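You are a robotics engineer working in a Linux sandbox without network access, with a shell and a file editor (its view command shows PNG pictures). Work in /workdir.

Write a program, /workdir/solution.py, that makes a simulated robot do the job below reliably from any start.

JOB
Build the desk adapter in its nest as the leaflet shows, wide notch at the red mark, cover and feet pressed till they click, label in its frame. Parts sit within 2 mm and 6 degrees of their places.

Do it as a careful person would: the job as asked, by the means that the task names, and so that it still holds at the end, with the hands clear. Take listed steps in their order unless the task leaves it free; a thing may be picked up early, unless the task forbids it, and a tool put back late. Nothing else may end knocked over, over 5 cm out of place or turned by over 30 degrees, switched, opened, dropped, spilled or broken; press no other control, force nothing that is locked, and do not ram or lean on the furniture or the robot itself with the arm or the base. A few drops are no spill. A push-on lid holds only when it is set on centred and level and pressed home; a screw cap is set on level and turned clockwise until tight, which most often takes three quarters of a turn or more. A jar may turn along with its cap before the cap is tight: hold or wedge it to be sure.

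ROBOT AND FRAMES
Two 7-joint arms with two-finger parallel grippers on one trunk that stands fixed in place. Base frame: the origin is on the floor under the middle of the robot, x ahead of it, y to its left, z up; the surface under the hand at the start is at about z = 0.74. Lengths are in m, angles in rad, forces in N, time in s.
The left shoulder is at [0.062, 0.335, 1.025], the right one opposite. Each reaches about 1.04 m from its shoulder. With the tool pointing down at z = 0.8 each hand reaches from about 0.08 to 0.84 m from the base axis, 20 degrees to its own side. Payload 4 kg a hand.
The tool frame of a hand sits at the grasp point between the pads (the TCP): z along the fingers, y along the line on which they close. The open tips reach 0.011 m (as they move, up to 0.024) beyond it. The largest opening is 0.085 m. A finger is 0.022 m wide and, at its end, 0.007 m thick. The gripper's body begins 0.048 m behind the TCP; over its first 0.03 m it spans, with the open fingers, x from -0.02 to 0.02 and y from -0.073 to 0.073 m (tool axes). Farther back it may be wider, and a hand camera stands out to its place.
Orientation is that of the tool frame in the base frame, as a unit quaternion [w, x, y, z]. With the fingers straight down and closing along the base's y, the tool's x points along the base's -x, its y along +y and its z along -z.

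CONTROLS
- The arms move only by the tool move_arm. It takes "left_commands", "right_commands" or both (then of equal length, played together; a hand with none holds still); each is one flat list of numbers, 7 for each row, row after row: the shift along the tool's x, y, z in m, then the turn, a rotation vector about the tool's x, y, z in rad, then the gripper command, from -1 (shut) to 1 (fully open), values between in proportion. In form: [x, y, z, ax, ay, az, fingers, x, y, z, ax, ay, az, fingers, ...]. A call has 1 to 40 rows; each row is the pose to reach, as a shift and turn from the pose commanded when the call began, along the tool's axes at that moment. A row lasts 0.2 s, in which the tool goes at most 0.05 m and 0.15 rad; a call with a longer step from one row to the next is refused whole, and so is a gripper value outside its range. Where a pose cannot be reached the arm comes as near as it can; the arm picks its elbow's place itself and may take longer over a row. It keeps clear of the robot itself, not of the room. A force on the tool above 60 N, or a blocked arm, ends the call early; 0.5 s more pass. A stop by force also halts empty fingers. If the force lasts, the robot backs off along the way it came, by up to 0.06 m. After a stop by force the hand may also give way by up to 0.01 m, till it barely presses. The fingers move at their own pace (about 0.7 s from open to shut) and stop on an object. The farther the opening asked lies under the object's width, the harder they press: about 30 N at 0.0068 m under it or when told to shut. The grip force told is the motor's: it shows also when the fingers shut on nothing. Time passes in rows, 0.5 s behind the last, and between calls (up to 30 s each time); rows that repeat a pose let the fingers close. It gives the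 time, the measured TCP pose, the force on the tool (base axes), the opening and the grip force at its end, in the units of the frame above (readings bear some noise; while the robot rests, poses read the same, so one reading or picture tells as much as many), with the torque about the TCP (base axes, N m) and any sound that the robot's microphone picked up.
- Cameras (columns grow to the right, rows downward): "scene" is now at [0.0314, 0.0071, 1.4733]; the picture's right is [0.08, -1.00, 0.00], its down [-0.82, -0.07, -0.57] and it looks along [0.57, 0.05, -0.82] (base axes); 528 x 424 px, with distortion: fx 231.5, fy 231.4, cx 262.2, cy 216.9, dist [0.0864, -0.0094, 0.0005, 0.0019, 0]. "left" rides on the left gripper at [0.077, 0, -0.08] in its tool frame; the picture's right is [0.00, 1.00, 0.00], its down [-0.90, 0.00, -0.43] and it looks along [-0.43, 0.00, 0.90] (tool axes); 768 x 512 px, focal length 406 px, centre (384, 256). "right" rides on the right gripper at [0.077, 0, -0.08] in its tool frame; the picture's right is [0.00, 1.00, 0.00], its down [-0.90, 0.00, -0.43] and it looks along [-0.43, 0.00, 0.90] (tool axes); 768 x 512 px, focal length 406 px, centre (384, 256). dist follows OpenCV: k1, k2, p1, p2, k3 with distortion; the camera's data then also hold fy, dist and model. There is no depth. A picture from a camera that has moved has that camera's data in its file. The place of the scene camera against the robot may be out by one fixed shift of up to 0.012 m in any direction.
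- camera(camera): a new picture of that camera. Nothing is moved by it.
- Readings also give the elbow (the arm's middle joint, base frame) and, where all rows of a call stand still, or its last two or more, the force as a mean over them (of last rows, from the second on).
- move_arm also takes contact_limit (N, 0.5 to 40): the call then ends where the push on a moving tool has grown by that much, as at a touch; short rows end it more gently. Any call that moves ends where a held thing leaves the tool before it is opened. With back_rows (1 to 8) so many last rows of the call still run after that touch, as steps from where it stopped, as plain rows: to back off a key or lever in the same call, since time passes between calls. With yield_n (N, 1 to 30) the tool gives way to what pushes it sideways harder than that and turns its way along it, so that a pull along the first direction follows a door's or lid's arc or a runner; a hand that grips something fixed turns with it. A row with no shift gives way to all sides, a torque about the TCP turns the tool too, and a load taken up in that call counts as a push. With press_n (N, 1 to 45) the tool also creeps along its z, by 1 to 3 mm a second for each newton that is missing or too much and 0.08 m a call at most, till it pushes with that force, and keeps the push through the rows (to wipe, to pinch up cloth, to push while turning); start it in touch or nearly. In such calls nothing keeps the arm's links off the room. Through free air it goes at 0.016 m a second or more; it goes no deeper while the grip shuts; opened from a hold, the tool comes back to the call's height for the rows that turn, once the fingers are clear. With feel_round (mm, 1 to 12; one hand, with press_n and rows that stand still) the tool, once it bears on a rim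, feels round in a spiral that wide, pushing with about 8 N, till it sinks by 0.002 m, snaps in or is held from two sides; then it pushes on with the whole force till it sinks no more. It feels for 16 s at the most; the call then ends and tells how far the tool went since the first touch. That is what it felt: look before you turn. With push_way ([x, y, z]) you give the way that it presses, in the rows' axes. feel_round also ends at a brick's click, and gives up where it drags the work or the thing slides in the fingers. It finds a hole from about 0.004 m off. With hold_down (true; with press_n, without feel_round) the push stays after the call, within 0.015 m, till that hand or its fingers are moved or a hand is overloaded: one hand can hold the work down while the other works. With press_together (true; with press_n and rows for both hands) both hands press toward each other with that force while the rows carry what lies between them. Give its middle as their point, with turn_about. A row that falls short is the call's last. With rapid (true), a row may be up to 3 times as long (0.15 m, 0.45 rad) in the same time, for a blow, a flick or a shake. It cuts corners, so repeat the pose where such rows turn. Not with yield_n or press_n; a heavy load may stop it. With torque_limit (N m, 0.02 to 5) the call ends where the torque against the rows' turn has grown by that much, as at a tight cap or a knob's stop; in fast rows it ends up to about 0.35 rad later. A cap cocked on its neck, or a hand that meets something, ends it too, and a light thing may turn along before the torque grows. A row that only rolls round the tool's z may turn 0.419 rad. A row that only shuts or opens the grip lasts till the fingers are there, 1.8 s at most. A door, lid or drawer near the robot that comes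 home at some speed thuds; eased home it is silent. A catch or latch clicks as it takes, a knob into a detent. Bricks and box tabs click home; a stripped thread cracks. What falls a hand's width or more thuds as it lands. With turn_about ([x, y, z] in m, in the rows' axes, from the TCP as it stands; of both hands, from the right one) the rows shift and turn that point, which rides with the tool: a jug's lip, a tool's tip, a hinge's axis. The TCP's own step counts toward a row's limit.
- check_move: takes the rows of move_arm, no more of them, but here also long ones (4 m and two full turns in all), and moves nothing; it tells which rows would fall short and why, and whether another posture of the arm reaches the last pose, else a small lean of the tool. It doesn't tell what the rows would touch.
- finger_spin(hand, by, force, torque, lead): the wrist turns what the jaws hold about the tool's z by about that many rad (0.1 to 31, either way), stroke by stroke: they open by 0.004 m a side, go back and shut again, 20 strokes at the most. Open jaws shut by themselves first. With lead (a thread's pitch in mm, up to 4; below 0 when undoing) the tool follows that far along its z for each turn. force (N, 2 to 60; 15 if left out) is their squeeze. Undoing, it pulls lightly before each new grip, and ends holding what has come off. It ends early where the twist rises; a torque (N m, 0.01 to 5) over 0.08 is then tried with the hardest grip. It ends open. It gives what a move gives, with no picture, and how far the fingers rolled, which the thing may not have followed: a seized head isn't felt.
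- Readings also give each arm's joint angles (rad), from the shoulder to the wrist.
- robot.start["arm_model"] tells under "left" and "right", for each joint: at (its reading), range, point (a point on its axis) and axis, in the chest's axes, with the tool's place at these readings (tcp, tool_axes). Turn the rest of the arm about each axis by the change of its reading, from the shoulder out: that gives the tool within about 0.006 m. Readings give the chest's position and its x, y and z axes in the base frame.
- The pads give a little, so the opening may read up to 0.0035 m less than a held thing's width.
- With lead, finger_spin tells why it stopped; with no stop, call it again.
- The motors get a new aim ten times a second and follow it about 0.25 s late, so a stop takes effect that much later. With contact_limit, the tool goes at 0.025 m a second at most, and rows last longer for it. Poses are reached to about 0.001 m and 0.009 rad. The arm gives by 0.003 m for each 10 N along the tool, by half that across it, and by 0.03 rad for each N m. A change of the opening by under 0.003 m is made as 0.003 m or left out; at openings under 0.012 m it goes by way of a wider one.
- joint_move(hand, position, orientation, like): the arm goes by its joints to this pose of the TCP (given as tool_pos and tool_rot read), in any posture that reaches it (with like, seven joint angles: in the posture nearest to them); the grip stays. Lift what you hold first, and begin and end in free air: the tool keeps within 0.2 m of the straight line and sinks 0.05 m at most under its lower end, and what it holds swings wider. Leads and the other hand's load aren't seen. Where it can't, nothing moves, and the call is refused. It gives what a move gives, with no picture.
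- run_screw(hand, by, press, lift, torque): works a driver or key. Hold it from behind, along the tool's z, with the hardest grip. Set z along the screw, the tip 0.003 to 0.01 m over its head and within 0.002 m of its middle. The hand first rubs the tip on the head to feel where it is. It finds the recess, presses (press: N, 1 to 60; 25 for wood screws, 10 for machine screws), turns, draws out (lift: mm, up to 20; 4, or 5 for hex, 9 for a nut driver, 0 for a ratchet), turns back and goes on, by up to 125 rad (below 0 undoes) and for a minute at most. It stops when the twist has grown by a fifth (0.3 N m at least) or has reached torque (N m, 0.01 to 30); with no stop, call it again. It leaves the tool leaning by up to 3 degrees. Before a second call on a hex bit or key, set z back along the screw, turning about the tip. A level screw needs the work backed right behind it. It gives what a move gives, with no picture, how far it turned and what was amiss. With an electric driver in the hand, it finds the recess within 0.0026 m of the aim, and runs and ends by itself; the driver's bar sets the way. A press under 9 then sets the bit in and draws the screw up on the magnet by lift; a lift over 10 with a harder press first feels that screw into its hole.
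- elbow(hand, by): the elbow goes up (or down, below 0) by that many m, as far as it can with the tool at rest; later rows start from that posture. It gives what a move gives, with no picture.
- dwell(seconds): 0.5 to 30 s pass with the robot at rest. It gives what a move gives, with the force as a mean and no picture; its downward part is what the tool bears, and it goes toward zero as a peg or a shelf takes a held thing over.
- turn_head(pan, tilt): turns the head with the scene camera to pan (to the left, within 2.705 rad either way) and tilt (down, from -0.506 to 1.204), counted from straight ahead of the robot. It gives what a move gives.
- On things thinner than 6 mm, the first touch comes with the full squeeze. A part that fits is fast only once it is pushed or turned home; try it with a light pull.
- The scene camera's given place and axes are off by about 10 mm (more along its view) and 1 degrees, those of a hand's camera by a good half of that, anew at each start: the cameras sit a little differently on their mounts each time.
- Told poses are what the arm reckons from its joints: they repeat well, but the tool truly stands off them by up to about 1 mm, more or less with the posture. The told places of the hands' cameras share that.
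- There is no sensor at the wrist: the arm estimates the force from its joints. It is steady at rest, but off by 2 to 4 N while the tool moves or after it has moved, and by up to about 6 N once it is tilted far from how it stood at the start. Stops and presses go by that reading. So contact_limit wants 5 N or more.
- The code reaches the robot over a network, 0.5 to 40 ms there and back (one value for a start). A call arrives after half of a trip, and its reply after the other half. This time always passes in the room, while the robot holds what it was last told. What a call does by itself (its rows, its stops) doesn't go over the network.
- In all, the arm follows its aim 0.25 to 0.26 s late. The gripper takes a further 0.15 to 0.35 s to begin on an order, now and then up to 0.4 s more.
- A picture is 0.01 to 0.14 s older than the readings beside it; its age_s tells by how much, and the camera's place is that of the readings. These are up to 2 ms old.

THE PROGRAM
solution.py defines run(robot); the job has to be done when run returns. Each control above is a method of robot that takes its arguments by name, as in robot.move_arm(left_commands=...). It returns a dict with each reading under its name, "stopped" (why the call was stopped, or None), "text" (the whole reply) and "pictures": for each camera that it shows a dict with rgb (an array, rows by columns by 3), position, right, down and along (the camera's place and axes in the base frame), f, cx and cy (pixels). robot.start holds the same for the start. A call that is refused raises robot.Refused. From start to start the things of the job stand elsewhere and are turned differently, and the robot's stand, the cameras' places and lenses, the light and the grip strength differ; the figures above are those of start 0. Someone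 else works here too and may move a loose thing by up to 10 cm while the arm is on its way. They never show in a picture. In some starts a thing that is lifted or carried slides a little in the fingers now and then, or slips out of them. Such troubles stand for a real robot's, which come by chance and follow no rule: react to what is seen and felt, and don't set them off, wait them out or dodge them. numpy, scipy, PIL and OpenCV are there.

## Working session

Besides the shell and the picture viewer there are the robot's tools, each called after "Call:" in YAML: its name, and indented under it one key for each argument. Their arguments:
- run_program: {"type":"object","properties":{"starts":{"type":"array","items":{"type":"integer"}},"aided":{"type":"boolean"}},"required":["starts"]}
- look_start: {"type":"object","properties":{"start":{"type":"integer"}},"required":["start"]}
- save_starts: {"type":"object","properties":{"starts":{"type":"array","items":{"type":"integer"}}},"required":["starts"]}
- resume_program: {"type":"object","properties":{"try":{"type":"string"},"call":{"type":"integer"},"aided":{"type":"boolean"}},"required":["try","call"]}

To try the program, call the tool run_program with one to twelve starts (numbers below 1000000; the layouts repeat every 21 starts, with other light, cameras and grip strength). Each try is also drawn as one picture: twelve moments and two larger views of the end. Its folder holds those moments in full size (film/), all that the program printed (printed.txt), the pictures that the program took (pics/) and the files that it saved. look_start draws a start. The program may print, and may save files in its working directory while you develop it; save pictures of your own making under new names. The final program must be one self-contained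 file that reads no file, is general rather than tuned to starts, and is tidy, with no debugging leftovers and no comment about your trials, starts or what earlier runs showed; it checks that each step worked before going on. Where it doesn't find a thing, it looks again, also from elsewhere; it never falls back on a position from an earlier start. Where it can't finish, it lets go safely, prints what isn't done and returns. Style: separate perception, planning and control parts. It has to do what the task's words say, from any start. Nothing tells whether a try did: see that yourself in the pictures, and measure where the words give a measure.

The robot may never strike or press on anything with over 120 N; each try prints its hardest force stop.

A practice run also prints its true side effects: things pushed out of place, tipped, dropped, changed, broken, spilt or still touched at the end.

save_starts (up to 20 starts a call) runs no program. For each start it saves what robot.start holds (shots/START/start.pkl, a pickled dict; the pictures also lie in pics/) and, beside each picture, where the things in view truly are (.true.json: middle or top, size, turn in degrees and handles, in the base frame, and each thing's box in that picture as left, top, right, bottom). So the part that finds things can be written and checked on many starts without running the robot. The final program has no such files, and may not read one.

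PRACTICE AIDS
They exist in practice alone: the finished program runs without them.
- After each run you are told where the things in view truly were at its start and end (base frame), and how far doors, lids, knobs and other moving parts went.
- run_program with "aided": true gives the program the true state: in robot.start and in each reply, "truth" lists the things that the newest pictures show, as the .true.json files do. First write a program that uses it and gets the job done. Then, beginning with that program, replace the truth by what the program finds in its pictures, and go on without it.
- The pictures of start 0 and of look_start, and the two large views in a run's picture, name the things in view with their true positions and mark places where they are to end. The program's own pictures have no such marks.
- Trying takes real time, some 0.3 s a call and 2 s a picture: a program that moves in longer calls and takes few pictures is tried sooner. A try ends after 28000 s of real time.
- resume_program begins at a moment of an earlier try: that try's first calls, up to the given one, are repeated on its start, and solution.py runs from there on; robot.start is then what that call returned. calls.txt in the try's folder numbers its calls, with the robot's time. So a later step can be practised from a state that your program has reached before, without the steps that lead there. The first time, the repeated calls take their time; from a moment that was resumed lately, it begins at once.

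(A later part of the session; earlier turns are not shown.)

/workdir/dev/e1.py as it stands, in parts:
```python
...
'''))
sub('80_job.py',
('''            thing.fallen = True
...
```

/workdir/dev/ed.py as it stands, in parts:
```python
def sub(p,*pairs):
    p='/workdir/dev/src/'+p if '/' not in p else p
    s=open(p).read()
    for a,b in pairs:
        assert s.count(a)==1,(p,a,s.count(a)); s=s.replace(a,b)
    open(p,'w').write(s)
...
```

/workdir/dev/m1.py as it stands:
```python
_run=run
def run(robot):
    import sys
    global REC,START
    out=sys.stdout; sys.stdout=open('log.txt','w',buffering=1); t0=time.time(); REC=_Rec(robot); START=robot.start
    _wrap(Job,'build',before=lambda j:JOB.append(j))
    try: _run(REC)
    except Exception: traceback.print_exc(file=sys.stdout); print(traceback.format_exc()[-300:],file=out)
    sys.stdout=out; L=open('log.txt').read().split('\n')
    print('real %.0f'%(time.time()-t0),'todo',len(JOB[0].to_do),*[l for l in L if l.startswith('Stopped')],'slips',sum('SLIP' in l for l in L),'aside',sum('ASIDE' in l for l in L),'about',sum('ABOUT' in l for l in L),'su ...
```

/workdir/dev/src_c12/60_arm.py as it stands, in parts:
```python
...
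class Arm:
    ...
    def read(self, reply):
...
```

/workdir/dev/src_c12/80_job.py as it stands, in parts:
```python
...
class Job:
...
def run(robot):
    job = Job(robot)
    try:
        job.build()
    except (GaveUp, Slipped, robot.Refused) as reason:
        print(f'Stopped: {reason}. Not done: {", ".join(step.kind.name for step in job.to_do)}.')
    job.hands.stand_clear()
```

```bash
cd /workdir/dev; cat src/21_find.py src/22_bench.py
```

```text
BENCH = np.array([(0.22, -0.56), (0.92, 0.60)])  # the stretch that is searched
ON_BENCH = (6 * MM, 6 * MM, 0.2 * MM, 0.001, 0.001, 0.1)


@dataclass(eq=False)
class Thing:
    """A thing as last seen. `margin` is how much better this way round fitted than any other.

    One that has `fallen` may lie any way up; `laid` is the pose in which a hand laid it on its side.
    `missed` holds the tool poses in which a hand failed to take it.
    """
    kind: Kind
    T: np.ndarray
    score: float = 1.0
    margin: float = 1.0
    built: bool = False
    fallen: bool = False
    laid: np.ndarray = None
    missed: tuple = ()

    @property
    def middle(self):
        return carry(self.T, self.kind.shape.bounds.mean(0))

    @property
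    def points(self):
        return carry(self.T, solid_points(self.kind))

    @property
    def bottom(self):
        return self.points[:, 2].min()

    @property
    def top(self):
        return self.points[:, 2].max()


@lru_cache(16)
def solid_points(kind):
    """The outermost points of a thing, in its own frame."""
    shape = kind.shape
    if kind.alike == 0:
        return shape.point[shape.radius == 0]
    return np.array([corner for box in shape.boxes for corner in itertools.product(*box.T)])


def resting(kind, level, tumble=(0, 0)):
    """The pose of a thing that lies this way up at this level, with its middle over the origin."""
    R = turn(EX * tumble[0] * DEG + EY * tumble[1] * DEG)
    return frame((*-(R @ [0, 0, kind.shape.bounds[1, 2] / 2])[:2], level - (solid_points(kind) @ R[2]).min()), R)


def bench_cells(cell, height):
    xs, ys = (np.arange(low, high, cell) for low, high in BENCH.T)
    return np.stack(np.broadcast_arrays(xs[:, None], ys, height), -1)


def patches(picture, tint, half, height, most):
    """Middles of the patches of this tint that have about this size, if they lie at this height."""
    cell = min(half) / 2.5
    cells = bench_cells(cell, height)
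    view = picture.look_up(picture.likeness(tint), cells)
    wide = 2 * int(2 * max(half) / cell) + 3
    score = cv2.GaussianBlur(view, (0, 0), 1.5) - 0.8 * cv2.blur(view, (wide, wide))
    peaks = np.argwhere((score >= cv2.dilate(score, np.ones((7, 7), np.uint8))) & (score > 0.15))
    return [cells[i, j] for i, j in sorted(peaks, key=lambda p: -score[tuple(p)])[:most]]


def by_colour(picture, kind, rest, half, near):
    """The pose near this point in which the thing covers its tint and no more, and how well it does."""
    shape, cell = kind.shape, min(half) / 4
    heights = carry(rest, shape.corners)[:, 2]
    rims = [RIM * [half[0] + 1.5 * cell + MM, half[1] + 1.5 * cell + MM, 0] + EZ * z for z in (heights.min(), heights.max())]
    span = max(half) - min(half) + 3 * cell
    places = (grid((span, cell), (span, cell), (0, 1)) + [*near[:2], 0])[:, None]
    like, best = picture.likeness(kind.tint), (-1.0, None)
    count = 1 if kind.alike == 0 and abs(rest[2, 2]) > 0.99 else int(np.pi * max(half) / cell)
    for yaw in np.arange(count) * np.pi / count:
        shown = shape.shown_spots(flat(*near[:2], 0, yaw) @ rest, picture.eye) & (shape.tints == kind.tint)
        if shown.sum() < 3:
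            continue
        inner = places + carry(flat(0, 0, 0, yaw) @ rest, shape.spots[shown])
        seen = np.maximum(picture.look_up(picture.open_view, inner).sum(1), 0.7 * shown.sum())
        spilt = np.minimum(*(picture.look_up(like, places + carry(flat(0, 0, 0, yaw), rim)) for rim in rims)).mean(1)
        scores = picture.look_up(like, inner).sum(1) / seen - 1.5 * spilt
        if scores.max() > best[0]:
            best = scores.max(), flat(*places[scores.argmax(), 0], yaw) @ rest
    return best


def turned(T, yaw, about):
    """T turned about the upright through a point."""
    return flat(*about, yaw) @ frame(-np.asarray(about)) @ T


def by_edges(picture, shape, T, span, swivel, slack=ON_BENCH, others=()):
    """Fits a shape that stands within `span` m and `swivel` rad of T."""
    middle = carry(T, shape.bounds.mean(0))
    pixel = norm(middle - picture.eye) / picture.f
    blur = 1.5 if span < 8 * pixel else 3.0
    step = blur * pixel
    shifts = grid((span, step), (span, step), (0, 1))
    guesses = [turned(T, yaw, middle)
               for yaw in grid((swivel, max(1.5 * step / norm(shape.bounds[1, :2]), swivel / 4, 1e-3)))[:, 0]]
    scores = np.array([picture.agreement(shape, guess, shifts, blur, others) for guess in guesses])
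    tops, fits = scores.max(0), []
    while len(fits) < 3 and (not fits or tops.max() > 0.8 * scores.max() > 0):
        k = tops.argmax()
        guess = frame(shifts[k]) @ guesses[scores[:, k].argmax()]
        fits.append(Fit(shape, guess, [picture], slack, (1.5 * blur + 1, 2), others))
        tops[norm(shifts - shifts[k], axis=1) < 2.1 * step] = -1
    return max(fits, key=lambda fit: fit.match)


def judge(picture, kind, T, span, swivel, others=()):
    """The thing fitted near T, scored by its edges and colours."""
    fit = by_edges(picture, kind.shape, T, span, swivel, others=others)
    shares = picture.tint_shares(kind.shape, fit.T, others)
    seen = picture.in_sight(carry(fit.T, kind.shape.corners), [(picture.fingers, picture.tool, 0), *others]).mean()
    ends = fit.shares[fit.tags == END]
    match = 0.7 * fit.match + 0.3 * ends.mean() if len(ends) > 10 else fit.match
    return Thing(kind, fit.T, max((match + shares.mean()) / 2, match - 0.2) * min(1, seen + 0.4) if len(shares) > 3 else 0.0)


def readings(picture, kind, T, span, others=()):
    """The thing fitted near T in each of the ways round that are easily taken for one another."""
    if kind.alike == 0 and abs(T[2, 2]) > 0.95:
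        return [judge(picture, kind, T, span, 0, others)]
    if kind.tumbles:
        middle = carry(T, EZ * kind.shape.bounds[1, 2] / 2)
        ways = [turned(T, k * np.pi / 6, middle) for k in range(12 // kind.alike if tilt_of(T) < 0.3 else 12)]
    else:
        count = 4 if max(kind.face[:2]) < 1.3 * min(kind.face[:2]) else 2
        ways = [T @ flat(0, 0, 0, 2 * np.pi * k / count) for k in range(count // kind.alike)]
    return [judge(picture, kind, way, span, 0.2, others) for way in ways]


def find(picture, kind, level, tumbles=((0, 0),), most=4, others=(), on_mat=True):
    """The things of this kind that the picture shows standing at this level, best first."""
    things = []
    for tumble in tumbles:
        rest = resting(kind, level, tumble)
        corners = carry(rest, kind.shape.corners)
        *half, height = kind.face if tumble == (0, 0) else (*corners.max(0)[:2], corners[:, 2].max() - level)
        for near in patches(picture, kind.tint, half, level + height, 3 * most):
            cover, T = by_colour(picture, kind, rest, half, near)
            if cover > 0.3 and (not on_mat or picture.bare_share(kind.shape, T, others) >= 0.5):
                things += readings(picture, kind, T, min(half) / 3 + 2 * MM, others)
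    return best_of(things)


def best_of(things):
    """Keeps the best reading of each thing, with its lead over the best reading that differs from it."""
    kept = []
    for thing in sorted(things, key=lambda t: -t.score):
        rival = next((k for k in kept if norm((k.middle - thing.middle)[:2]) < 1.5 * min(k.kind.face[:2])), None)
        if rival is None:
            kept.append(thing)
        elif twist_between(thing.kind, rival.T, thing.T) > 0.5:
            rival.margin = min(rival.margin, rival.score - thing.score)
    return kept


def twist_between(kind, A, B):
    """The angle between two poses, but for turns that leave the thing the same."""
    D = inv(A) @ B
    return np.hypot(tilt_of(D), wrap(yaw_of(D), 2 * np.pi / kind.alike) if kind.alike else 0)
LEAST_SCORE, SURE_SCORE = 0.55, 0.7
LEAFLET_LEAN = 30 * DEG
UNDER_LABEL, AROUND_LABEL = (box_shape('white', 22, 33, height) for height in (79, 9))
BIG_THINGS_FIRST = ((NEST,), (FEEDER,), (SHELL, COVER), (CHANNEL, BOARD), (PAD,), (CAN,), (INLET, BLOCK, FOOT))


def seen_from_above(pictures, tints, cells):
    """For each cell, how well any picture shows one of these tints there."""
    return np.max([p.look_up(p.likeness(tint), cells) for p in pictures for tint in tints], 0)


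def find_leaflet(pictures, level):
    """The leaflet as solids: it stands where the longest white edge meets the mat."""
    cells = bench_cells(2 * MM, level + 4 * MM)
    mat, white = (seen_from_above(pictures, tints, cells) > 0.5 for tints in (['mat'], ['white', 'beige']))
    edge = cells[2:-3][mat[:-5] & white[5:]]
    best = np.zeros((0, 3)), None
    for yaw in grid((0.4, 0.01))[:, 0] if len(edge) else ():
        local = edge @ turn(EZ * yaw)
        counts, bins = np.histogram(local[:, 0], np.arange(0, 1.2, 4 * MM))
        line = local[abs(local[:, 0] - bins[counts.argmax()] - 2 * MM) < 5 * MM]
        best = max(best, (line, yaw), key=lambda pair: len(pair[0]))
    line, yaw = best
    if len(line) < 200:
        return []
    left, right = np.percentile(line[:, 1], [2, 98])
    T, half = flat(0, 0, level, yaw) @ frame((line[:, 0].mean(), (left + right) / 2, 0)), (right - left) / 2 / MM + 15
    return [(box_shape('white', 5, half, 320), T @ frame(R=turn(EY * LEAFLET_LEAN))),
            (box_shape('white', 100, half, 12), T @ frame(EX * 0.1))]


def find_trays(pictures, level):
    """The pink holders as solids. One that is larger than the pad's is taken to carry tall parts."""
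    cells = bench_cells(2 * MM, level + 6 * MM)
    pink = np.uint8(seen_from_above(pictures, ['pink'], cells) > 0.5)
    trays = []
    for outline in cv2.findContours(pink, cv2.RETR_EXTERNAL, cv2.CHAIN_APPROX_SIMPLE)[0]:
        if cv2.contourArea(outline) > 600:
            (x, y), size, angle = cv2.minAreaRect(np.float32(cells[outline[:, 0, 1], outline[:, 0, 0], :2]))
            shape = box_shape('pink', *(np.array(size) / 2 / MM + 2), 45 if max(size) > 0.16 else 11)
            trays.append((shape, flat(x, y, level, angle * DEG)))
    return trays


class Bench:
    """What stands where, as last seen."""

    def __init__(self):
        self.level, self.things, self.fixtures, self.mistaken = 0.74, [], [], []
        self.cells = bench_cells(5 * MM, self.level)
        self.bare = np.zeros(self.cells.shape[:2])

    def loose(self, kind):
        return [thing for thing in self.things if thing.kind is kind and not thing.built]

    def the(self, kind):
        return next((thing for thing in self.things if thing.kind is kind), None)

    def missing(self, kind):
        return kind.count - sum(thing.kind is kind for thing in self.things)

    def is_complete(self):
        """Whether all things of the job have been found, and none is in doubt."""
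        return not any(map(self.missing, sum(BIG_THINGS_FIRST, ()))) and all(thing.score > SURE_SCORE - 0.05 for thing in self.things)

    def shapes(self, *but):
        """The shapes and poses of the things, with the label as long as it lies on its feeder."""
        things = [thing for thing in self.things if thing not in but]
        offered = [(LABEL.shape, thing.T @ LABEL_ON_FEEDER) for thing in things if thing.kind is FEEDER and self.missing(LABEL)]
        return [(thing.kind.shape, thing.T) for thing in things] + offered

    def solids(self, *but, slanted=False):
        """What a hand keeps clear of. Unless it comes in slanted, the offered label takes up the room under it too."""
        room = AROUND_LABEL if slanted else UNDER_LABEL
        return [(room, raised(T, 4 * MM - room.bounds[1, 2])) if shape is LABEL.shape and self.missing(LABEL) else (shape, T)
                for shape, T in self.shapes(*but)] + self.fixtures

    def screens(self, *but):
        """The things as they may hide others."""
        return [(shape, T, 2 * MM if shape is LABEL.shape else 0.5 * MM) for shape, T in self.shapes(*but)]

    def carries(self, thing):
        """Whether the thing lies on the bench itself."""
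        return thing.bottom < self.level + 4 * MM

    def hidden(self, thing, eye):
        """The share of a thing's corners that can't be seen from this eye point for other things."""
        points, solids = carry(thing.T, thing.kind.shape.corners), self.solids(thing, slanted=True)
        return np.any([shape.hides(carry(inv(T), points), carry(inv(T), eye)) for shape, T in solids], 0).mean()

    def clearest(self, eyes, thing):
        """Of these eye points, those from which the least of the thing is hidden."""
        shares = [self.hidden(thing, eye) for eye in eyes]
        return [eye for eye, share in zip(eyes, shares) if share < min(shares) + 0.15]

    def place_for(self, step, near=None):
        """Where the part of this step belongs; of its equal poses there, the one nearest to a given pose."""
        place = self.the(step.base).T @ frame(step.place)
        if near is None:
            return place
        twist = yaw_of(inv(place) @ near)
        return place @ flat(0, 0, 0, twist - wrap(twist, 2 * np.pi / step.kind.alike) if step.kind.alike else twist)

    def shift(self, base, T):
        """Takes in that a thing stands at T, with all that is built on it."""
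        change, base.T = T @ inv(base.T), T
        for thing in self.things:
            if thing.built and STEP_OF[thing.kind].base is base.kind:
                self.shift(thing, change @ thing.T)

    def is_double(self, thing):
        """Whether another of its kind is known to stand in the thing's place."""
        return any(t is not thing and t.kind is thing.kind and norm(t.middle - thing.middle) < 8 * MM for t in self.things)

    def is_free(self, thing):
        """Whether the thing stands apart from all that is known, and from what was mistaken for it before."""
        point = np.r_[thing.middle, min(thing.kind.face[:2]) / 2][None]
        refuted = any(t.kind is thing.kind and norm(t.middle - thing.middle) < 0.012 for t in self.mistaken)
        rolled = thing.fallen and thing.score > SURE_SCORE  # it may lie right against a fixture
        return not refuted and clearance(point, self.shapes() + ([] if rolled else self.fixtures), rough=True) > 0

    def make_room(self, thing):
        """Takes in that the fixtures, which are known only roughly, end short of a thing that lies on the bench."""
        points = np.c_[thing.points, np.zeros(len(thing.points))]
        shifts = sorted(grid((0.016, 0.002), (0.016, 0.002), (0, 1)), key=norm)
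        for k, (shape, T) in enumerate(self.fixtures):
            poses = (frame(shift) @ T for shift in shifts)
            self.fixtures[k] = shape, next((pose for pose in poses if clearance(points, [(shape, pose)]) > 2 * MM), T)

    def check(self, thing, pictures):
        """The thing as fitted anew in the nearest picture that shows it, scored by all that do; None if none does."""
        others, points = self.screens(thing), carry(thing.T, thing.kind.shape.corners)
        showing = [p for p in pictures if p.in_sight(points, [(p.fingers, p.tool, MM), *others]).mean() > 0.7]
        showing.sort(key=lambda p: norm(p.eye - thing.middle))
        seen = [each for each in (judge(p, thing.kind, thing.T, 4 * MM, 0, others) for p in showing[:3]) if each.score]
        if not seen:
            return None
        score = np.median([each.score for each in seen])
        return replace(thing, T=next(each.T for each in seen if each.score >= score - 0.1), score=score)

    def forget_moved(self, pictures):
        """Drops the loose things that these pictures don't show in their places."""
        for thing in [t for t in self.things if not t.built and t.kind is not NEST]:
            seen = self.check(thing, pictures)
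            if seen and seen.score < LEAST_SCORE - 0.12:
                self.things.remove(thing)
            elif seen and gap_between(seen.T, thing.T)[0] > 2 * MM:
                thing.T = seen.T

    def candidates(self, kind, pictures, upset):
        """What may be things of this kind in these pictures, each scored by all that show it."""
        ways = [(0, 0), *(kind.tumbles if upset else ())]
        found = [thing for level in {kind.stand, 0.0} for picture in pictures
                 for thing in find(picture, kind, self.level + level, ways, 2 + kind.count, self.screens(), not level)
                 if thing.score > LEAST_SCORE - 0.1 and self.is_free(replace(thing, fallen=upset))]
        checked = [self.check(replace(thing, fallen=upset), pictures) for thing in found]
        return best_of(thing for thing in checked if thing and thing.score > LEAST_SCORE)

    def seek(self, pictures, upset=(), known=()):
        """Adds the missing things that these pictures show; those of the `upset` kinds may lie any way up.

        Things that were `known` before vie with the new finds.
        """
        for kinds in BIG_THINGS_FIRST:
            found = [thing for kind in filter(self.missing, kinds) for thing in self.candidates(kind, pictures, kind in upset)]
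            found += [self.check(thing, pictures) or thing for thing in known if thing.kind in kinds and self.carries(thing)]
            perched = [thing for thing in known if thing.kind in kinds and not self.carries(thing)]
            for thing in sorted(found + perched, key=lambda thing: -thing.score):
                if self.missing(thing.kind) and (not self.is_double(thing) if thing in perched else self.is_free(thing)):
                    self.things.append(thing)

    def update(self, pictures):
        self.forget_moved(pictures)
        self.seek(pictures)

    def map_out(self, pictures, upset):
        """Takes in pictures that cover the bench."""
        self.fixtures = find_leaflet(pictures, self.level) + find_trays(pictures, self.level)
        self.bare = seen_from_above(pictures, ['mat'], self.cells)
        self.forget_moved(pictures)
        known = [thing for thing in self.things if not thing.built and thing.kind is not NEST]
        self.things = [thing for thing in self.things if thing not in known]
        self.seek(pictures, upset, known)
```

```bash
cd /workdir/dev; cat src/23_close.py src/40_linkage.py; cat build.py
```

```text
FREELY = (2 * MM, 2 * MM, 2 * MM, 0.05, 0.05, 0.05)
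IN_PLACE = (MM, MM, 0.005 * MM, 1e-4, 1e-4, 0.015)


def levelled(T):
    return flat(*T[:3, 3], yaw_of(T))


def sight_nest(bench, picture, earlier=()):
    """Fits the nest anew and carries along all that is built, so that the arm's own errors drop out."""
    nest = bench.the(NEST)
    fit = by_edges(picture, NEST.shape, levelled(nest.T), 3 * MM, 0, (MM, MM, MM, 0.002, 0.002, 0.005), bench.screens(nest))
    if fit.match < 0.5:
        return False
    change = fit.T @ inv(nest.T)
    bench.shift(nest, fit.T)
    for other in earlier:
        other.pose, other.tool = change @ other.pose, change @ other.tool
    return True


def sight_work(bench, picture, earlier=()):
    """Fits anew the nest and the parts in it that take others, since each has some play in its place."""
    sight_nest(bench, picture, earlier)
    bases = [thing for thing in map(bench.the, (SHELL, BOARD, COVER)) if thing and thing.built]
    for base in bases[2:] or bases:
        others = [(shape, T, 1.5 * MM) for shape, T, _ in bench.screens(base)]
        fit = Fit(base.kind.shape, base.T, [picture], IN_PLACE, (5, 3, 2), others, expected=bench.place_for(STEP_OF[base.kind]))
        if fit.match > 0.55 and len(fit.shares) > 120:
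            bench.shift(base, fit.T)


class Load:
    """A thing between the fingers: its pose in the tool frame, and where its edges lie in the picture.

    One picture tells little along its line of sight, so the pose stands until those edges have moved.
    """

    def __init__(self, thing, width, pose):
        self.thing, self.width, self.pose, self.marks = thing, width, pose, None

    def first_sight(self, picture, others):
        self.take(self.fit(picture, others, picture.tool @ self.pose, 1.5 * MM, 0.3 * MM, 0.004), picture, others)

    def fit(self, picture, others, T, across, along, swivel):
        """A fit that lets the thing slide and swivel along the pads."""
        kind, expected = self.thing.kind, picture.tool @ self.pose
        pivot = frame(carry(expected, EZ * kind.hold[0]), picture.tool[:3, :3])
        return Fit(kind.shape, T, [picture], (across, 0.2 * MM, along, 0.002, swivel, 0.002), (6, 3, 2), others, pivot, expected)

    def take(self, fit, picture, others):
        self.pose, self.thing.T = inv(picture.tool) @ fit.T, fit.T
        _, _, uv, normal = picture.edges(self.thing.kind.shape, fit.T, others)
        offsets, strength = picture.find_edges(uv, normal, 1.5)
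        clear = (abs(normal[:, 1]) > 0.7) & (trust(strength[:, 0]) > 0.3)
        self.marks = (uv + offsets[:, :1] * normal)[clear], normal[clear]

    def marks_kept(self, picture):
        offsets, strength = picture.find_edges(*self.marks, 2)
        return ((trust(strength) > 0.1) & (abs(offsets) < 0.9)).any(1).mean() if len(offsets) else 0.0

    def sight(self, picture, others):
        """Follows the thing if it has slid."""
        if self.marks is None or self.marks_kept(picture) > 0.45:
            return
        kind, axes, before = self.thing.kind, picture.tool[:3, :3], picture.tool @ self.pose
        pivot = frame(carry(before, EZ * kind.hold[0]), axes)
        shifts = grid((0.012, 0.001), (0, 1), (0.014, 0.002))
        fits = [self.fit(picture, others, before, 0.2 * MM, MM, 0.008)]
        for angle in grid((0.6, 0.1))[:, 0]:
            guess = pivot @ frame(R=turn(EY * angle)) @ inv(pivot) @ before
            scores = picture.agreement(kind.shape, guess, shifts @ axes.T, 2.0, others) - norm(shifts * [20, 0, 6], axis=1)
            fits.append(self.fit(picture, others, frame(axes @ shifts[scores.argmax()]) @ guess, 0.7 * MM, 4 * MM, 0.06))
        best = max(fits, key=lambda fit: fit.match - gap_between(before, fit.T) @ np.array([6, 0.5]) + 0.05 * (fit is fits[0]))
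        if best.match > 0.45:
            self.take(best, picture, others)


def fit_freely(thing, pictures, others):
    return Fit(thing.kind.shape, thing.T, pictures, [5 * MM] * 3 + [0.2] * 3, (12, 8, 5, 3, 2), others, frame(thing.middle))


def fit_leaning(thing, pictures, others):
    """The thing near its pose, as it may lie or lean on others. It takes pictures from two sides."""
    shifts, tries = grid(*[(0.012, 0.003)] * 3), []
    for slant in grid((0.6, 0.2), (0.6, 0.2), (0.2, 0.2)):
        T = frame(thing.middle, turn(slant)) @ frame(-thing.middle) @ thing.T
        scores = sum(picture.agreement(thing.kind.shape, T, shifts, 3.5, others) for picture in pictures)
        tries.append((scores.max(), frame(shifts[scores.argmax()]) @ T))
    starts = [thing.T, *(T for _, T in sorted(tries, key=lambda pair: -pair[0])[:6])]
    return max((fit_freely(Thing(thing.kind, T), pictures, others) for T in starts), key=lambda fit: fit.match)


def examine(bench, thing, pictures):
    """From near by: the thing's exact place, which way up it is, and which way round."""
    kind, others, picture = thing.kind, bench.screens(thing), pictures[-1]

    def weighed(options):
        options = sorted(options, key=lambda option: -option.score)[:8]
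        for option in options:
            option.score = np.mean([option.score, *(judge(p, kind, option.T, 3 * MM, 0, others).score for p in pictures[:-1])])
            option.score += 0.04 * (thing.laid is not None and twist_between(kind, thing.laid, option.T) < 0.5)
        return options

    options = readings(picture, kind, thing.T, 5 * MM, others)
    if kind.stand and not thing.fallen:
        ray = thing.T[:3, 3] - picture.eye
        options = [option for height in (0, kind.stand) for option in
                   readings(picture, kind, frame(ray * (bench.level + height - thing.T[2, 3]) / ray[2]) @ thing.T, 12 * MM, others)]
    elif bench.carries(thing) and (kind.alike == 0 or thing.fallen or best_of(options)[0].score < SURE_SCORE):
        for tumble in ((0, 0), *kind.tumbles):
            T = flat(*thing.middle[:2], 0, yaw_of(thing.T)) @ resting(kind, bench.level, tumble)
            options += readings(picture, kind, T, 7 * MM, others)
    best = best_of(weighed(options))[0]
    if kind.widths and len(pictures) > 1 and (best.score < SURE_SCORE or thing.fallen and not bench.carries(best)):
        leaning = best_of(weighed(readings(picture, kind, fit_leaning(best, pictures, others).T, 2 * MM, others)))[0]
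        if leaning.score > best.score + 0.04 * bench.carries(best):
            return leaning
    return best


def sight_label(picture, T, span, others, least=1.2):
    """The label near T, where it can have slid and turned only in its own plane; None if the picture doesn't show it."""
    shifts, fits = grid((span, 0.7 * MM), (span, 0.7 * MM), (0, 1)) @ T[:3, :3].T, []
    for yaw in grid((0.5, 0.05))[:, 0]:
        guess = T @ flat(0, 0, 0, yaw)
        guess = frame(shifts[picture.agreement(LABEL.shape, guess, shifts, 2.0, others).argmax()]) @ guess
        fit = Fit(LABEL.shape, guess, [picture], (3 * MM, 3 * MM, 0.02 * MM, 0.002, 0.002, 0.1), (4, 2), others, guess)
        shares = picture.tint_shares(LABEL.shape, fit.T, others)
        fits.append((fit.match + (shares.mean() if len(shares) > 5 else 0), fit.T))
    score, T = max(fits, key=lambda pair: pair[0])
    return T if score > least else None


def sight_leaning(picture, T, edge, others):
    """The label near T as it rests on one edge, which lies near the frame `edge`; None if the picture doesn't show it."""
    fits = [Fit(LABEL.shape, frame(edge[:3, :3] @ shift) @ T, [picture], (3 * MM, 3 * MM, 0.01 * MM, 0.001, 0.1, 0.1),
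                (5, 3, 2), others, edge) for shift in grid((2 * MM, 2 * MM), (2 * MM, 2 * MM), (0, 1))]
    best = max(fits, key=lambda fit: fit.match)
    return best.T if best.match > 0.6 else None


def notch_evidence(picture, T):
    """Over 0 if the nearer end of the cover at T has the notch that it should have, under 0 if it has the other."""
    end, xs = np.sign(carry(inv(T), picture.eye)[1]), np.arange(-14, 14.1, 0.25)
    wall = np.stack(np.broadcast_arrays(xs, 62 * end, np.linspace(1, 3.3, 5)[:, None]), -1) * MM
    colours = picture.look_up(picture.smooth, carry(T, wall)).mean(0)
    steps = norm(colours[4:] - colours[:-4], axis=1)
    wide, narrow = (sum(steps[abs(xs[2:-2] - k * half) < 0.9].max() for k in (1, -1)) for half in NOTCHES)
    return end * np.log((wide + 4) / (narrow + 4))


def proud(shape, T, place):
    """How far the highest corner of a thing stands over where it belongs."""
    return (carry(T, shape.corners) - carry(place, shape.corners))[:, 2].max()


def sits_right(kind, T, place):
    """Whether a part at T is as near to its place as the job asks."""
    off = carry(T, kind.shape.bounds.mean(0)) - carry(place, kind.shape.bounds.mean(0))
    return norm(off[:2]) < 1.8 * MM and proud(kind.shape, T, place) < 2.5 * MM and twist_between(kind, T, place) < 5 * DEG


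def inspect(bench, thing, step, pictures):
    """Whether the pictures show the part sitting in its place, and the fit that they bear out best."""
    shape, others = thing.kind.shape, bench.screens(thing)
    place = bench.place_for(step, near=thing.T)
    seated = Fit(shape, place, pictures, (MM, MM, 0.1 * MM + step.snap / 4, 0.001, 0.001, 0.03), (6, 3, 2), others)
    free = max((Fit(shape, T, pictures, FREELY, (8, 5, 3, 2), others) for T in (seated.T, thing.T)), key=lambda fit: fit.match)
    best = free if free.match > seated.match + 0.12 / len(pictures) else seated
    shares = np.concatenate([picture.tint_shares(shape, best.T, others) for picture in pictures])
    shown = len(shares) > 3 and best.match > 0.5 and best.match + shares.mean() > 1.1
    return shown and sits_right(thing.kind, best.T, bench.place_for(step, near=best.T)), best


def search_near(bench, kind, point, pictures):
    """A thing that fell near this point and may lie on others, in any pose; None if the pictures don't show it."""
    others = bench.screens()

    def weighed(fit):
        shares = [picture.tint_shares(kind.shape, fit.T, others) for picture in pictures]
        return Thing(kind, fit.T, (fit.match + min(s.mean() if len(s) else 0 for s in shares)) / 2, fallen=True)

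    def ranked(things):
        return sorted((thing for thing in things if not bench.is_double(thing)), key=lambda thing: -thing.score)

    things = ranked(weighed(fit_freely(rough, pictures, others))
                    for picture in pictures for level in bench.level + np.arange(0, 0.06, 0.01)
                    for rough in find(picture, kind, level, ((0, 0), *kind.tumbles), 1, on_mat=False)
                    if norm((rough.middle - point)[:2]) < 0.1)
    if things and things[0].score < SURE_SCORE:
        things = ranked(things + [weighed(fit_leaning(thing, pictures, others)) for thing in things[:3]])
    return things[0] if things and things[0].score > LEAST_SCORE + 0.05 else None
# ======================================================================================== Planning


class Linkage:
    """What an arm can reach with its elbow up, and ways between poses that keep its wrist in range."""

    def __init__(self, start, side):
        model = start['arm_model'][side]
        joints = np.array(model['point'])
        self.shoulder = np.array(start['chest position']) + [*joints[0, :2], joints[1, 2]]
        self.upper, self.fore = norm(joints[3] - joints[1]), norm(joints[5] - joints[3])
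        self.hand, self.sense = norm(model['tcp'] - joints[5]), -np.sign(model['axis'][0][2])

    def forearm(self, point, along):
        """Distance from shoulder to wrist, and the forearm's axes, for a tool at `point`."""
        way = point - self.hand * along - self.shoulder
        d = norm(way)
        at_wrist = np.arccos(np.clip((d * d + self.fore ** 2 - self.upper ** 2) / (2 * d * self.fore), -1, 1))
        slope = at_wrist - np.arcsin(way[2] / d)
        return d, hand_axes(np.arctan2(way[1], way[0]), np.pi / 2 - slope)

    def posture(self, T):
        """Stretch of the arm, bend of the wrist, the tool's whole roll, and the last joint's part of it."""
        stretch, axes = self.forearm(T[:3, 3], T[:3, 2])
        local = axes.T @ T[:3, :3]
        bend, roll = tilt_of(local), yaw_of(local)
        sideways = wrap(np.arctan2(-local[1, 2], -local[0, 2]), np.pi if local[0, 2] > 0.3 else 2 * np.pi)
        if abs(sideways) > np.pi / 2 and bend < 1.0:
            sideways = wrap(sideways, np.pi)
        return stretch, bend, roll, roll - sideways * min(1.0, bend / 0.8)

    def elbow(self, T):
        return T[:3, 3] - self.hand * T[:3, 2] - self.fore * self.forearm(T[:3, 3], T[:3, 2])[1][:, 2]

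    def angles(self, T):
        """The joint angles for T with the elbow up."""
        stretch, bend, roll, last = self.posture(T)
        axes, elbow = self.forearm(T[:3, 3], T[:3, 2])[1], self.elbow(T) - self.shoulder
        rise = np.arccos(np.clip(elbow[2] / self.upper, -1, 1))
        fold = np.arccos(np.clip(unit(elbow) @ axes[:, 2], -1, 1))
        heading = np.arctan2(axes[0, 1], -axes[1, 1])
        if T[:3, 2] @ axes[:, 0] > 0 and abs(roll - last) < np.pi / 2:
            bend = -bend
        return [float(a) for a in (-self.sense * heading, rise, 0, fold, self.sense * (roll - last), bend, self.sense * last)]

    def strain(self, T):
        """0 for an easy pose, 1 at the edge of the arm's range, infinite beyond it."""
        stretch, bend, roll, last = self.posture(T)
        full = self.upper + self.fore
        worst = max((stretch - 0.93 * full) / (0.06 * full), (0.32 - stretch) / 0.055, (bend - 1.7) / 0.27,
                    (max(abs(roll), abs(last)) - 2.55) / 0.4, 0.0)
        return worst if worst <= 1 else np.inf

    def overturn(self, T):
        """From 0 to 1, how far the wrist is toward bending the other way, where the arm tends to tangle."""
        return np.clip((T[:3, 2] @ self.forearm(T[:3, 3], T[:3, 2])[1][:, 0] + 0.2) / 0.4, 0, 1)

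    def within(self, T):
        """T, drawn toward the shoulder or pushed off it as far as it takes to be in reach."""
        way = T[:3, 3] - self.hand * T[:3, 2] - self.shoulder
        wanted = np.clip(norm(way), 0.27, 0.985 * (self.upper + self.fore))
        shift = np.sqrt(max(wanted ** 2 - way[2] ** 2, 0)) - norm(way[:2])
        return frame(unit(way * [1, 1, 0]) * shift) @ T

    def sweep(self, A, B, roll=None, count=24):
        """Poses along the straight line from A to B; `roll` tells which way round the wrist now stands."""
        first, last = self.posture(A)[2], self.posture(B)[2]
        if roll is not None:
            first = roll + wrap(first - roll)
        if gap_between(A, B)[1] < 0.3 and abs(first + wrap(last - first)) < 3.4:
            return [blend(A, B, s) for s in np.linspace(0, 1, count)]
        tip, poses = swing(A[:3, 2], B[:3, 2]), []
        for s in np.linspace(0, 1, count):
            point, along = A[:3, 3] + s * (B[:3, 3] - A[:3, 3]), turn(tip * s) @ A[:3, 2]
            axes = self.forearm(point, along)[1]
            poses.append(frame(point, turn(swing(axes[:, 2], along)) @ axes @ turn(EZ * (first + s * (last - first)))))
        return poses
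"""python build.py [tail.py]: joins src/*.py (and a dev tail) into solution.py"""
import sys,glob
def source(): return '\n\n'.join(open(f).read().rstrip('\n')+'\n' for f in sorted(glob.glob('/workdir/dev/src/*.py')))
if __name__=='__main__':
    s=source()+''.join('\n\n'+open(t).read() for t in sys.argv[1:])
    compile(s,'solution.py','exec'); open('/workdir/solution.py','w').write(s); print(s.count('\n'),'lines')
```

```bash
cd /workdir/dev; python - <<'EOF'
from ed import *
sub('80_job.py',("    except (GaveUp, Slipped, robot.Refused) as reason:\n        print(f'Stopped: {reason}.","    except Exception as reason:  # whatever stops the job, the hands end empty and clear\n        print(f'Stopped: {reason}."))
s=open('m1.py').read()
s=s.replace("    try: _run(REC)\n","""    b0=Job.build
    def b1(j):
        try: b0(j)
        except Exception: traceback.print_exc(file=sys.stdout); raise
    Job.build=b1
    try: _run(REC)
""")
open('m1.py','w').write(s)
EOF
tail -12 src/80_job.py; python build.py tail.py hooks.py m1.py
```

```text
            self.to_do.remove(step)
        self.stick_label()
        self.to_do.remove(LABEL_STEP)


def run(robot):
    job = Job(robot)
    try:
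        job.build()
    except Exception as reason:  # whatever stops the job, the hands end empty and clear
        print(f'Stopped: {reason}. Not done: {", ".join(step.kind.name for step in job.to_do)}.')
    job.hands.stand_clear()
2641 lines
```

Call:
run_program:
  starts: [216,217,218,219,220,221]

```text
start 216: the program ran to its end; ended at 622 s after 395 calls; force stops 0; side effects: none; picture: runs/063_start216/film.png
truly, at the start (base frame, m): lower shell middle [0.537, -0.354, 0.749], turned 95.0 degrees; shield channel middle [0.782, -0.294, 0.752], turned 85.0 degrees; finished circuit board middle [0.467, -0.022, 0.75], turned -173.0 degrees; grey inlet middle [0.472, -0.165, 0.752], turned 55.0 degrees; orange output block middle [0.645, -0.229, 0.752], turned -92.0 degrees; blue thermal pad middle [0.683, 0.11, 0.759], turned -94.0 degrees; copper shield can middle [0.733, -0.178, 0.752], turned 117.0 degrees; rating label middle [0.478, 0.246, 0.816], turned -58.0 degrees; desk adapter cover middle [0.555, 0.113, 0.75], turned -84.0 degrees; rubber foot middle [0.384, -0.005, 0.746], turned 132.0 degrees; rubber foot middle [0.719, 0.269, 0.746], turned -118.0 degrees; rubber foot middle [0.738, -0.011, 0.746], turned 13.0 degrees; rubber foot middle [0.756, 0.2, 0.746], turned -159.0 degrees; label feeder middle [0.525, 0.275, 0.777], turned -58.0 degrees; small parts holder middle [0.686, 0.155, 0.749], turned -94.0 degrees; mains inlet middle [0.532, 0.408, 0.758], turned -90.0 degrees
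truly, at the end (base frame, m): lower shell middle [0.611, -0.015, 0.761], turned -90.0 degrees; rating label middle [0.61, -0.015, 0.791], turned -91.0 degrees; desk adapter cover middle [0.611, -0.015, 0.78], turned -90.0 degrees; rubber foot middle [0.66, -0.035, 0.793], turned 39.0 degrees; rubber foot middle [0.562, -0.034, 0.793], turned 149.0 degrees; rubber foot middle [0.66, 0.003, 0.793], turned -7.0 degrees; rubber foot middle [0.562, 0.004, 0.793], turned 90.0 degrees; green capacitor middle [0.532, 0.453, 0.76], turned -90.0 degrees; mains inlet middle [0.532, 0.408, 0.758], turned -90.0 degrees; blue film capacitor middle [0.532, 0.498, 0.757], turned -90.0 degrees; label feeder middle [0.525, 0.275, 0.777], turned -58.0 degrees; brown capacitor middle [0.596, 0.421, 0.764], turned -90.0 degrees; green capacitor middle [0.596, 0.501, 0.76], turned -90.0 degrees; pink parts holder middle [0.6, 0.453, 0.745], turned -90.0 degrees; yellow transformer middle [0.662, 0.415, 0.762], turned -90.0 degrees; heat sink middle [0.662, 0.495, 0.762], turned -90.0 degrees
real 1035 todo 0 slips 0 aside 0 about 2 surveys 1

start 217: the program ran to its end; ended at 648 s after 388 calls; force stops 0; side effects: none; picture: runs/063_start217/film.png
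truly, at the start (base frame, m): lower shell middle [0.557, 0.021, 0.749], turned -170.0 degrees; shield channel middle [0.35, 0.095, 0.752], turned 140.0 degrees; finished circuit board middle [0.718, 0.056, 0.75], turned -38.0 degrees; grey inlet middle [0.622, -0.177, 0.752], turned 57.0 degrees; orange output block middle [0.575, -0.178, 0.752], turned -97.0 degrees; blue thermal pad middle [0.726, 0.282, 0.759], turned -89.0 degrees; copper shield can middle [0.549, -0.127, 0.752], turned -13.0 degrees; rating label middle [0.511, 0.48, 0.816], turned -79.0 degrees; desk adapter cover middle [0.537, 0.316, 0.75], turned -94.0 degrees; rubber foot middle [0.456, 0.196, 0.746], turned -33.0 degrees; rubber foot middle [0.378, 0.302, 0.746], turned -162.0 degrees; rubber foot middle [0.497, 0.162, 0.746], turned -176.0 degrees; label feeder middle [0.565, 0.491, 0.777], turned -79.0 degrees; small parts holder middle [0.726, 0.327, 0.749], turned -89.0 degrees
truly, at the end (base frame, m): lower shell middle [0.611, 0.185, 0.761], turned -90.0 degrees; rating label middle [0.609, 0.185, 0.791], turned -89.0 degrees; desk adapter cover middle [0.611, 0.185, 0.78], turned -90.0 degrees; rubber foot middle [0.562, 0.204, 0.793], turned -124.0 degrees; rubber foot middle [0.66, 0.166, 0.793], turned 105.0 degrees; rubber foot middle [0.66, 0.204, 0.793], turned -177.0 degrees; rubber foot middle [0.562, 0.166, 0.793], turned 93.0 degrees; label feeder middle [0.565, 0.491, 0.777], turned -79.0 degrees; mains inlet middle [0.532, 0.608, 0.758], turned -90.0 degrees; pink parts holder middle [0.6, 0.653, 0.745], turned -90.0 degrees; yellow transformer middle [0.662, 0.615, 0.762], turned -90.0 degrees; small parts holder middle [0.726, 0.327, 0.749], turned -89.0 degrees
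real 1080 todo 0 slips 0 aside 0 about 1 surveys 2

start 218: the program ran to its end; ended at 650 s after 417 calls; force stops 0; side effects: none; picture: runs/063_start218/film.png
truly, at the start (base frame, m): lower shell middle [0.49, 0.012, 0.749], turned 92.0 degrees; shield channel middle [0.722, -0.005, 0.752], turned -66.0 degrees; finished circuit board middle [0.513, -0.166, 0.75], turned 162.0 degrees; grey inlet middle [0.606, 0.027, 0.752], turned -2.0 degrees; orange output block middle [0.627, -0.12, 0.752], turned 59.0 degrees; blue thermal pad middle [0.675, 0.254, 0.759], turned -83.0 degrees; copper shield can middle [0.79, -0.119, 0.752], turned 130.0 degrees; rating label middle [0.491, 0.365, 0.816], turned -85.0 degrees; desk adapter cover middle [0.401, 0.148, 0.75], turned 14.0 degrees; rubber foot middle [0.548, 0.238, 0.746], turned 148.0 degrees; label feeder middle [0.545, 0.369, 0.777], turned -85.0 degrees; mains inlet middle [0.532, 0.558, 0.758], turned -90.0 degrees; brown capacitor middle [0.596, 0.571, 0.764], turned -90.0 degrees; small parts holder middle [0.67, 0.299, 0.749], turned -83.0 degrees; green capacitor middle [0.532, 0.603, 0.76], turned -90.0 degrees; yellow transformer middle [0.662, 0.565, 0.762], turned -90.0 degrees
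truly, at the end (base frame, m): lower shell middle [0.611, 0.135, 0.761], turned -90.0 degrees; rating label middle [0.61, 0.135, 0.791], turned -90.0 degrees; desk adapter cover middle [0.611, 0.135, 0.78], turned -90.0 degrees; rubber foot middle [0.66, 0.116, 0.793], turned 11.0 degrees; rubber foot middle [0.659, 0.154, 0.793], turned 55.0 degrees; rubber foot middle [0.561, 0.153, 0.793], turned 17.0 degrees; rubber foot middle [0.562, 0.115, 0.793], turned -31.0 degrees; label feeder middle [0.545, 0.369, 0.777], turned -85.0 degrees; mains inlet middle [0.532, 0.558, 0.758], turned -90.0 degrees; brown capacitor middle [0.596, 0.571, 0.764], turned -90.0 degrees; blue film capacitor middle [0.532, 0.648, 0.757], turned -90.0 degrees; pink parts holder middle [0.6, 0.603, 0.745], turned -90.0 degrees; yellow transformer middle [0.662, 0.565, 0.762], turned -90.0 degrees; heat sink middle [0.662, 0.645, 0.762], turned -90.0 degrees; small parts holder middle [0.67, 0.299, 0.749], turned -83.0 degrees
real 1136 todo 0 slips 4 aside 0 about 5 surveys 1

start 219: the program ran to its end; ended at 888 s after 526 calls; force stops 0; side effects: none; picture: runs/063_start219/film.png
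truly, at the start (base frame, m): lower shell middle [0.526, -0.036, 0.749], turned -177.0 degrees; shield channel middle [0.716, -0.245, 0.752], turned -31.0 degrees; finished circuit board middle [0.723, -0.036, 0.75], turned -98.0 degrees; grey inlet middle [0.461, -0.146, 0.752], turned 168.0 degrees; orange output block middle [0.586, -0.103, 0.752], turned 23.0 degrees; blue thermal pad middle [0.722, 0.181, 0.759], turned -96.0 degrees; copper shield can middle [0.432, -0.007, 0.752], turned 106.0 degrees; rating label middle [0.517, 0.336, 0.816], turned -84.0 degrees; desk adapter cover middle [0.595, 0.199, 0.75], turned -64.0 degrees; rubber foot middle [0.405, 0.237, 0.746], turned 113.0 degrees; rubber foot middle [0.508, 0.06, 0.746], turned 52.0 degrees; rubber foot middle [0.68, 0.383, 0.746], turned -105.0 degrees; label feeder middle [0.571, 0.341, 0.777], turned -84.0 degrees; mains inlet middle [0.532, 0.508, 0.758], turned -90.0 degrees; brown capacitor middle [0.596, 0.521, 0.764], turned -90.0 degrees; green capacitor middle [0.532, 0.553, 0.76], turned -90.0 degrees
truly, at the end (base frame, m): lower shell middle [0.611, 0.085, 0.761], turned -90.0 degrees; rating label middle [0.61, 0.084, 0.791], turned -90.0 degrees; desk adapter cover middle [0.611, 0.085, 0.78], turned -90.0 degrees; rubber foot middle [0.66, 0.066, 0.793], turned -149.0 degrees; rubber foot middle [0.562, 0.066, 0.793], turned 146.0 degrees; rubber foot middle [0.562, 0.104, 0.793], turned 56.0 degrees; rubber foot middle [0.66, 0.104, 0.793], turned 33.0 degrees; mains inlet middle [0.532, 0.508, 0.758], turned -90.0 degrees; label feeder middle [0.571, 0.341, 0.777], turned -84.0 degrees; brown capacitor middle [0.596, 0.521, 0.764], turned -90.0 degrees; pink parts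 holder middle [0.6, 0.553, 0.745], turned -90.0 degrees; yellow transformer middle [0.662, 0.515, 0.762], turned -90.0 degrees; heat sink middle [0.662, 0.595, 0.762], turned -90.0 degrees
real 1505 todo 0 slips 3 aside 0 about 4 surveys 1

start 220: the program ran to its end; ended at 818 s after 477 calls; force stops 0; side effects: none; picture: runs/063_start220/film.png
truly, at the start (base frame, m): lower shell middle [0.525, -0.196, 0.749], turned -51.0 degrees; shield channel middle [0.613, -0.366, 0.752], turned -176.0 degrees; finished circuit board middle [0.539, -0.352, 0.75], turned -10.0 degrees; grey inlet middle [0.657, -0.258, 0.752], turned 21.0 degrees; orange output block middle [0.455, -0.051, 0.752], turned -178.0 degrees; blue thermal pad middle [0.715, 0.095, 0.759], turned -90.0 degrees; copper shield can middle [0.712, -0.145, 0.752], turned -111.0 degrees; rating label middle [0.456, 0.235, 0.816], turned -72.0 degrees; desk adapter cover middle [0.45, 0.089, 0.75], turned 63.0 degrees; rubber foot middle [0.604, 0.144, 0.746], turned -68.0 degrees; rubber foot middle [0.502, 0.001, 0.746], turned -10.0 degrees; rubber foot middle [0.663, 0.302, 0.746], turned -39.0 degrees; rubber foot middle [0.627, 0.212, 0.746], turned 104.0 degrees; label feeder middle [0.509, 0.253, 0.777], turned -72.0 degrees; small parts holder middle [0.715, 0.14, 0.749], turned -90.0 degrees; mains inlet middle [0.532, 0.408, 0.758], turned -90.0 degrees
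truly, at the end (base frame, m): lower shell middle [0.611, -0.015, 0.761], turned -90.0 degrees; rating label middle [0.61, -0.015, 0.791], turned -91.0 degrees; desk adapter cover middle [0.611, -0.015, 0.78], turned -90.0 degrees; rubber foot middle [0.562, 0.004, 0.793], turned -161.0 degrees; rubber foot middle [0.562, -0.034, 0.793], turned -102.0 degrees; rubber foot middle [0.66, 0.004, 0.793], turned -128.0 degrees; rubber foot middle [0.66, -0.034, 0.793], turned 60.0 degrees; green capacitor middle [0.532, 0.453, 0.76], turned -90.0 degrees; mains inlet middle [0.532, 0.408, 0.758], turned -90.0 degrees; blue film capacitor middle [0.532, 0.498, 0.757], turned -90.0 degrees; brown capacitor middle [0.596, 0.421, 0.764], turned -90.0 degrees; green capacitor middle [0.596, 0.501, 0.76], turned -90.0 degrees; label feeder middle [0.509, 0.253, 0.777], turned -72.0 degrees; pink parts holder middle [0.6, 0.453, 0.745], turned -90.0 degrees; yellow transformer middle [0.662, 0.415, 0.762], turned -90.0 degrees; heat sink middle [0.662, 0.495, 0.762], turned -90.0 degrees
real 1397 todo 0 slips 2 aside 0 about 3 surveys 1

start 221: the program ran to its end; ended at 681 s after 421 calls; force stops 0; side effects: none; picture: runs/063_start221/film.png
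truly, at the start (base frame, m): lower shell middle [0.587, -0.045, 0.749], turned -54.0 degrees; shield channel middle [0.473, 0.163, 0.752], turned -8.0 degrees; finished circuit board middle [0.446, 0.033, 0.75], turned 76.0 degrees; grey inlet middle [0.727, 0.047, 0.752], turned -73.0 degrees; orange output block middle [0.531, -0.166, 0.752], turned -78.0 degrees; blue thermal pad middle [0.717, 0.25, 0.759], turned -100.0 degrees; copper shield can middle [0.699, -0.029, 0.752], turned -27.0 degrees; rating label middle [0.497, 0.401, 0.816], turned -74.0 degrees; desk adapter cover middle [0.488, 0.257, 0.75], turned -89.0 degrees; rubber foot middle [0.67, 0.392, 0.746], turned 71.0 degrees; rubber foot middle [0.782, 0.414, 0.746], turned -25.0 degrees; rubber foot middle [0.595, 0.215, 0.746], turned -98.0 degrees; rubber foot middle [0.725, 0.199, 0.746], turned -93.0 degrees; label feeder middle [0.55, 0.416, 0.777], turned -74.0 degrees; mains inlet middle [0.532, 0.558, 0.758], turned -90.0 degrees; small parts holder middle [0.725, 0.294, 0.749], turned -100.0 degrees
truly, at the end (base frame, m): lower shell middle [0.611, 0.135, 0.761], turned -90.0 degrees; rating label middle [0.611, 0.135, 0.791], turned -89.0 degrees; desk adapter cover middle [0.611, 0.135, 0.78], turned -90.0 degrees; rubber foot middle [0.66, 0.153, 0.793], turned -148.0 degrees; rubber foot middle [0.659, 0.115, 0.793], turned 177.0 degrees; rubber foot middle [0.561, 0.116, 0.792], turned -126.0 degrees; rubber foot middle [0.561, 0.154, 0.792], turned 173.0 degrees; label feeder middle [0.55, 0.416, 0.777], turned -74.0 degrees; mains inlet middle [0.532, 0.558, 0.758], turned -90.0 degrees; brown capacitor middle [0.596, 0.571, 0.764], turned -90.0 degrees; blue film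 capacitor middle [0.532, 0.648, 0.757], turned -90.0 degrees; pink parts holder middle [0.6, 0.603, 0.745], turned -90.0 degrees; yellow transformer middle [0.662, 0.565, 0.762], turned -90.0 degrees; heat sink middle [0.662, 0.645, 0.762], turned -90.0 degrees
real 1151 todo 0 slips 2 aside 0 about 2 surveys 1
```

```bash
cd /workdir/dev; ls ../runs/063_start217 | grep -v '^p0' | head -40; ls ../runs/063_start217/film | head -30; for s in 216 217 218 219 220 221; do echo == $s; grep -a -E "L pin|L peel" ../runs/063_start$s/log.txt | cut -c1-170 | tail -2; grep -a inspect ../runs/063_start$s/log.txt | tail -1; done; tail -5 results.txt
```

```text
calls.txt
film
film.png
log.txt
pics
printed.txt
snap00.pk
snap01.pk
snap02.pk
snap03.pk
snap04.pk
snap05.pk
snap06.pk
snap07.pk
snap08.pk
snap09.pk
snap10.pk
snap11.pk
snap12.pk
solution.py
00_0s.png
01_25s.png
02_68s.png
03_127s.png
04_160s.png
05_194s.png
06_244s.png
07_290s.png
08_362s.png
09_447s.png
10_525s.png
11_648s.png
== 216
 366   563 L pin [-0.6  -0.32 -0.89] F [-4.   2.6  9.3]
 371   571 L peel True
 394   618 inspect True [-0.02 -0.53 -0.11  0.02 -0.   -1.15] m0.99 free [-0.74  1.99  4.44  0.09  0.31 -1.17] m0.86 tint 0.90/25
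== 217
 361   595 L pin [-0.21 -0.25  1.85] F [-0.8  2.3  9.7]
 366   602 L peel True
 387   645 inspect True [-0.53 -0.79 -0.07  0.01  0.01  1.18] m0.98 free [0.4  2.82 6.31 0.9  0.72 0.8 ] m0.83 tint 0.86/25
== 218
 390   598 L pin [-0.62 -0.07 -0.48] F [-5.  -1.5  9.4]
 395   605 L peel True
 416   647 inspect True [ 0.08 -0.3  -0.21  0.05  0.   -0.63] m0.95 free [ 0.28  2.37  5.49  2.25 -1.43  0.44] m0.88 tint 0.78/25
== 219
 499   835 L pin [ 0.58 -0.3  -0.41] F [-2.8  1.  10.1]
 504   842 L peel True
 525   885 inspect True [ 0.5  -0.01 -0.13  0.02  0.   -0.01] m0.97 free [ 0.03  2.1   5.26 -1.49  1.37 -0.02] m0.92 tint 0.86/25
== 220
 450   762 L pin [-0.12  0.   -0.14] F [-4.3  4.1  9.7]
 455   770 L peel True
 476   814 inspect True [ 0.01  0.13 -0.05  0.01  0.01 -0.72] m0.98 free [-0.49  2.47  4.8  -0.37  4.16 -0.87] m0.87 tint 0.91/25
== 221
 392   626 L pin [0.11 0.73 0.37] F [-5.5  0.5  9.8]
 397   634 L peel True
 420   678 inspect True [ 0.07  1.22 -0.12  0.02  0.    1.53] m0.97 free [-0.26  2.81  6.11  0.04  0.21 -0.39] m0.83 tint 0.91/25
   pinned [-0.31  0.08  0.11]
   open   (array([1., 2., 9.]), -1.0, 24) pin z 816.8 F 13.5 hand dz 5.3 [ 0.7  0.6 -4. ] w11.5
   level  (array([0., 0., 2.]), -1.0, 7) pin z 816.5 F 13.5 hand dz 4.9 [ 3.1  0.2 -3.5] w11.5
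   rise   (array([ 0., -1.,  0.]), -1.0, 0) pin z 865.4 F -2.5 hand dz 12.8 [ 2.   0.3 -6.2] w11.8
   seen [ 0.39  0.49 -0.63] m0.96
```

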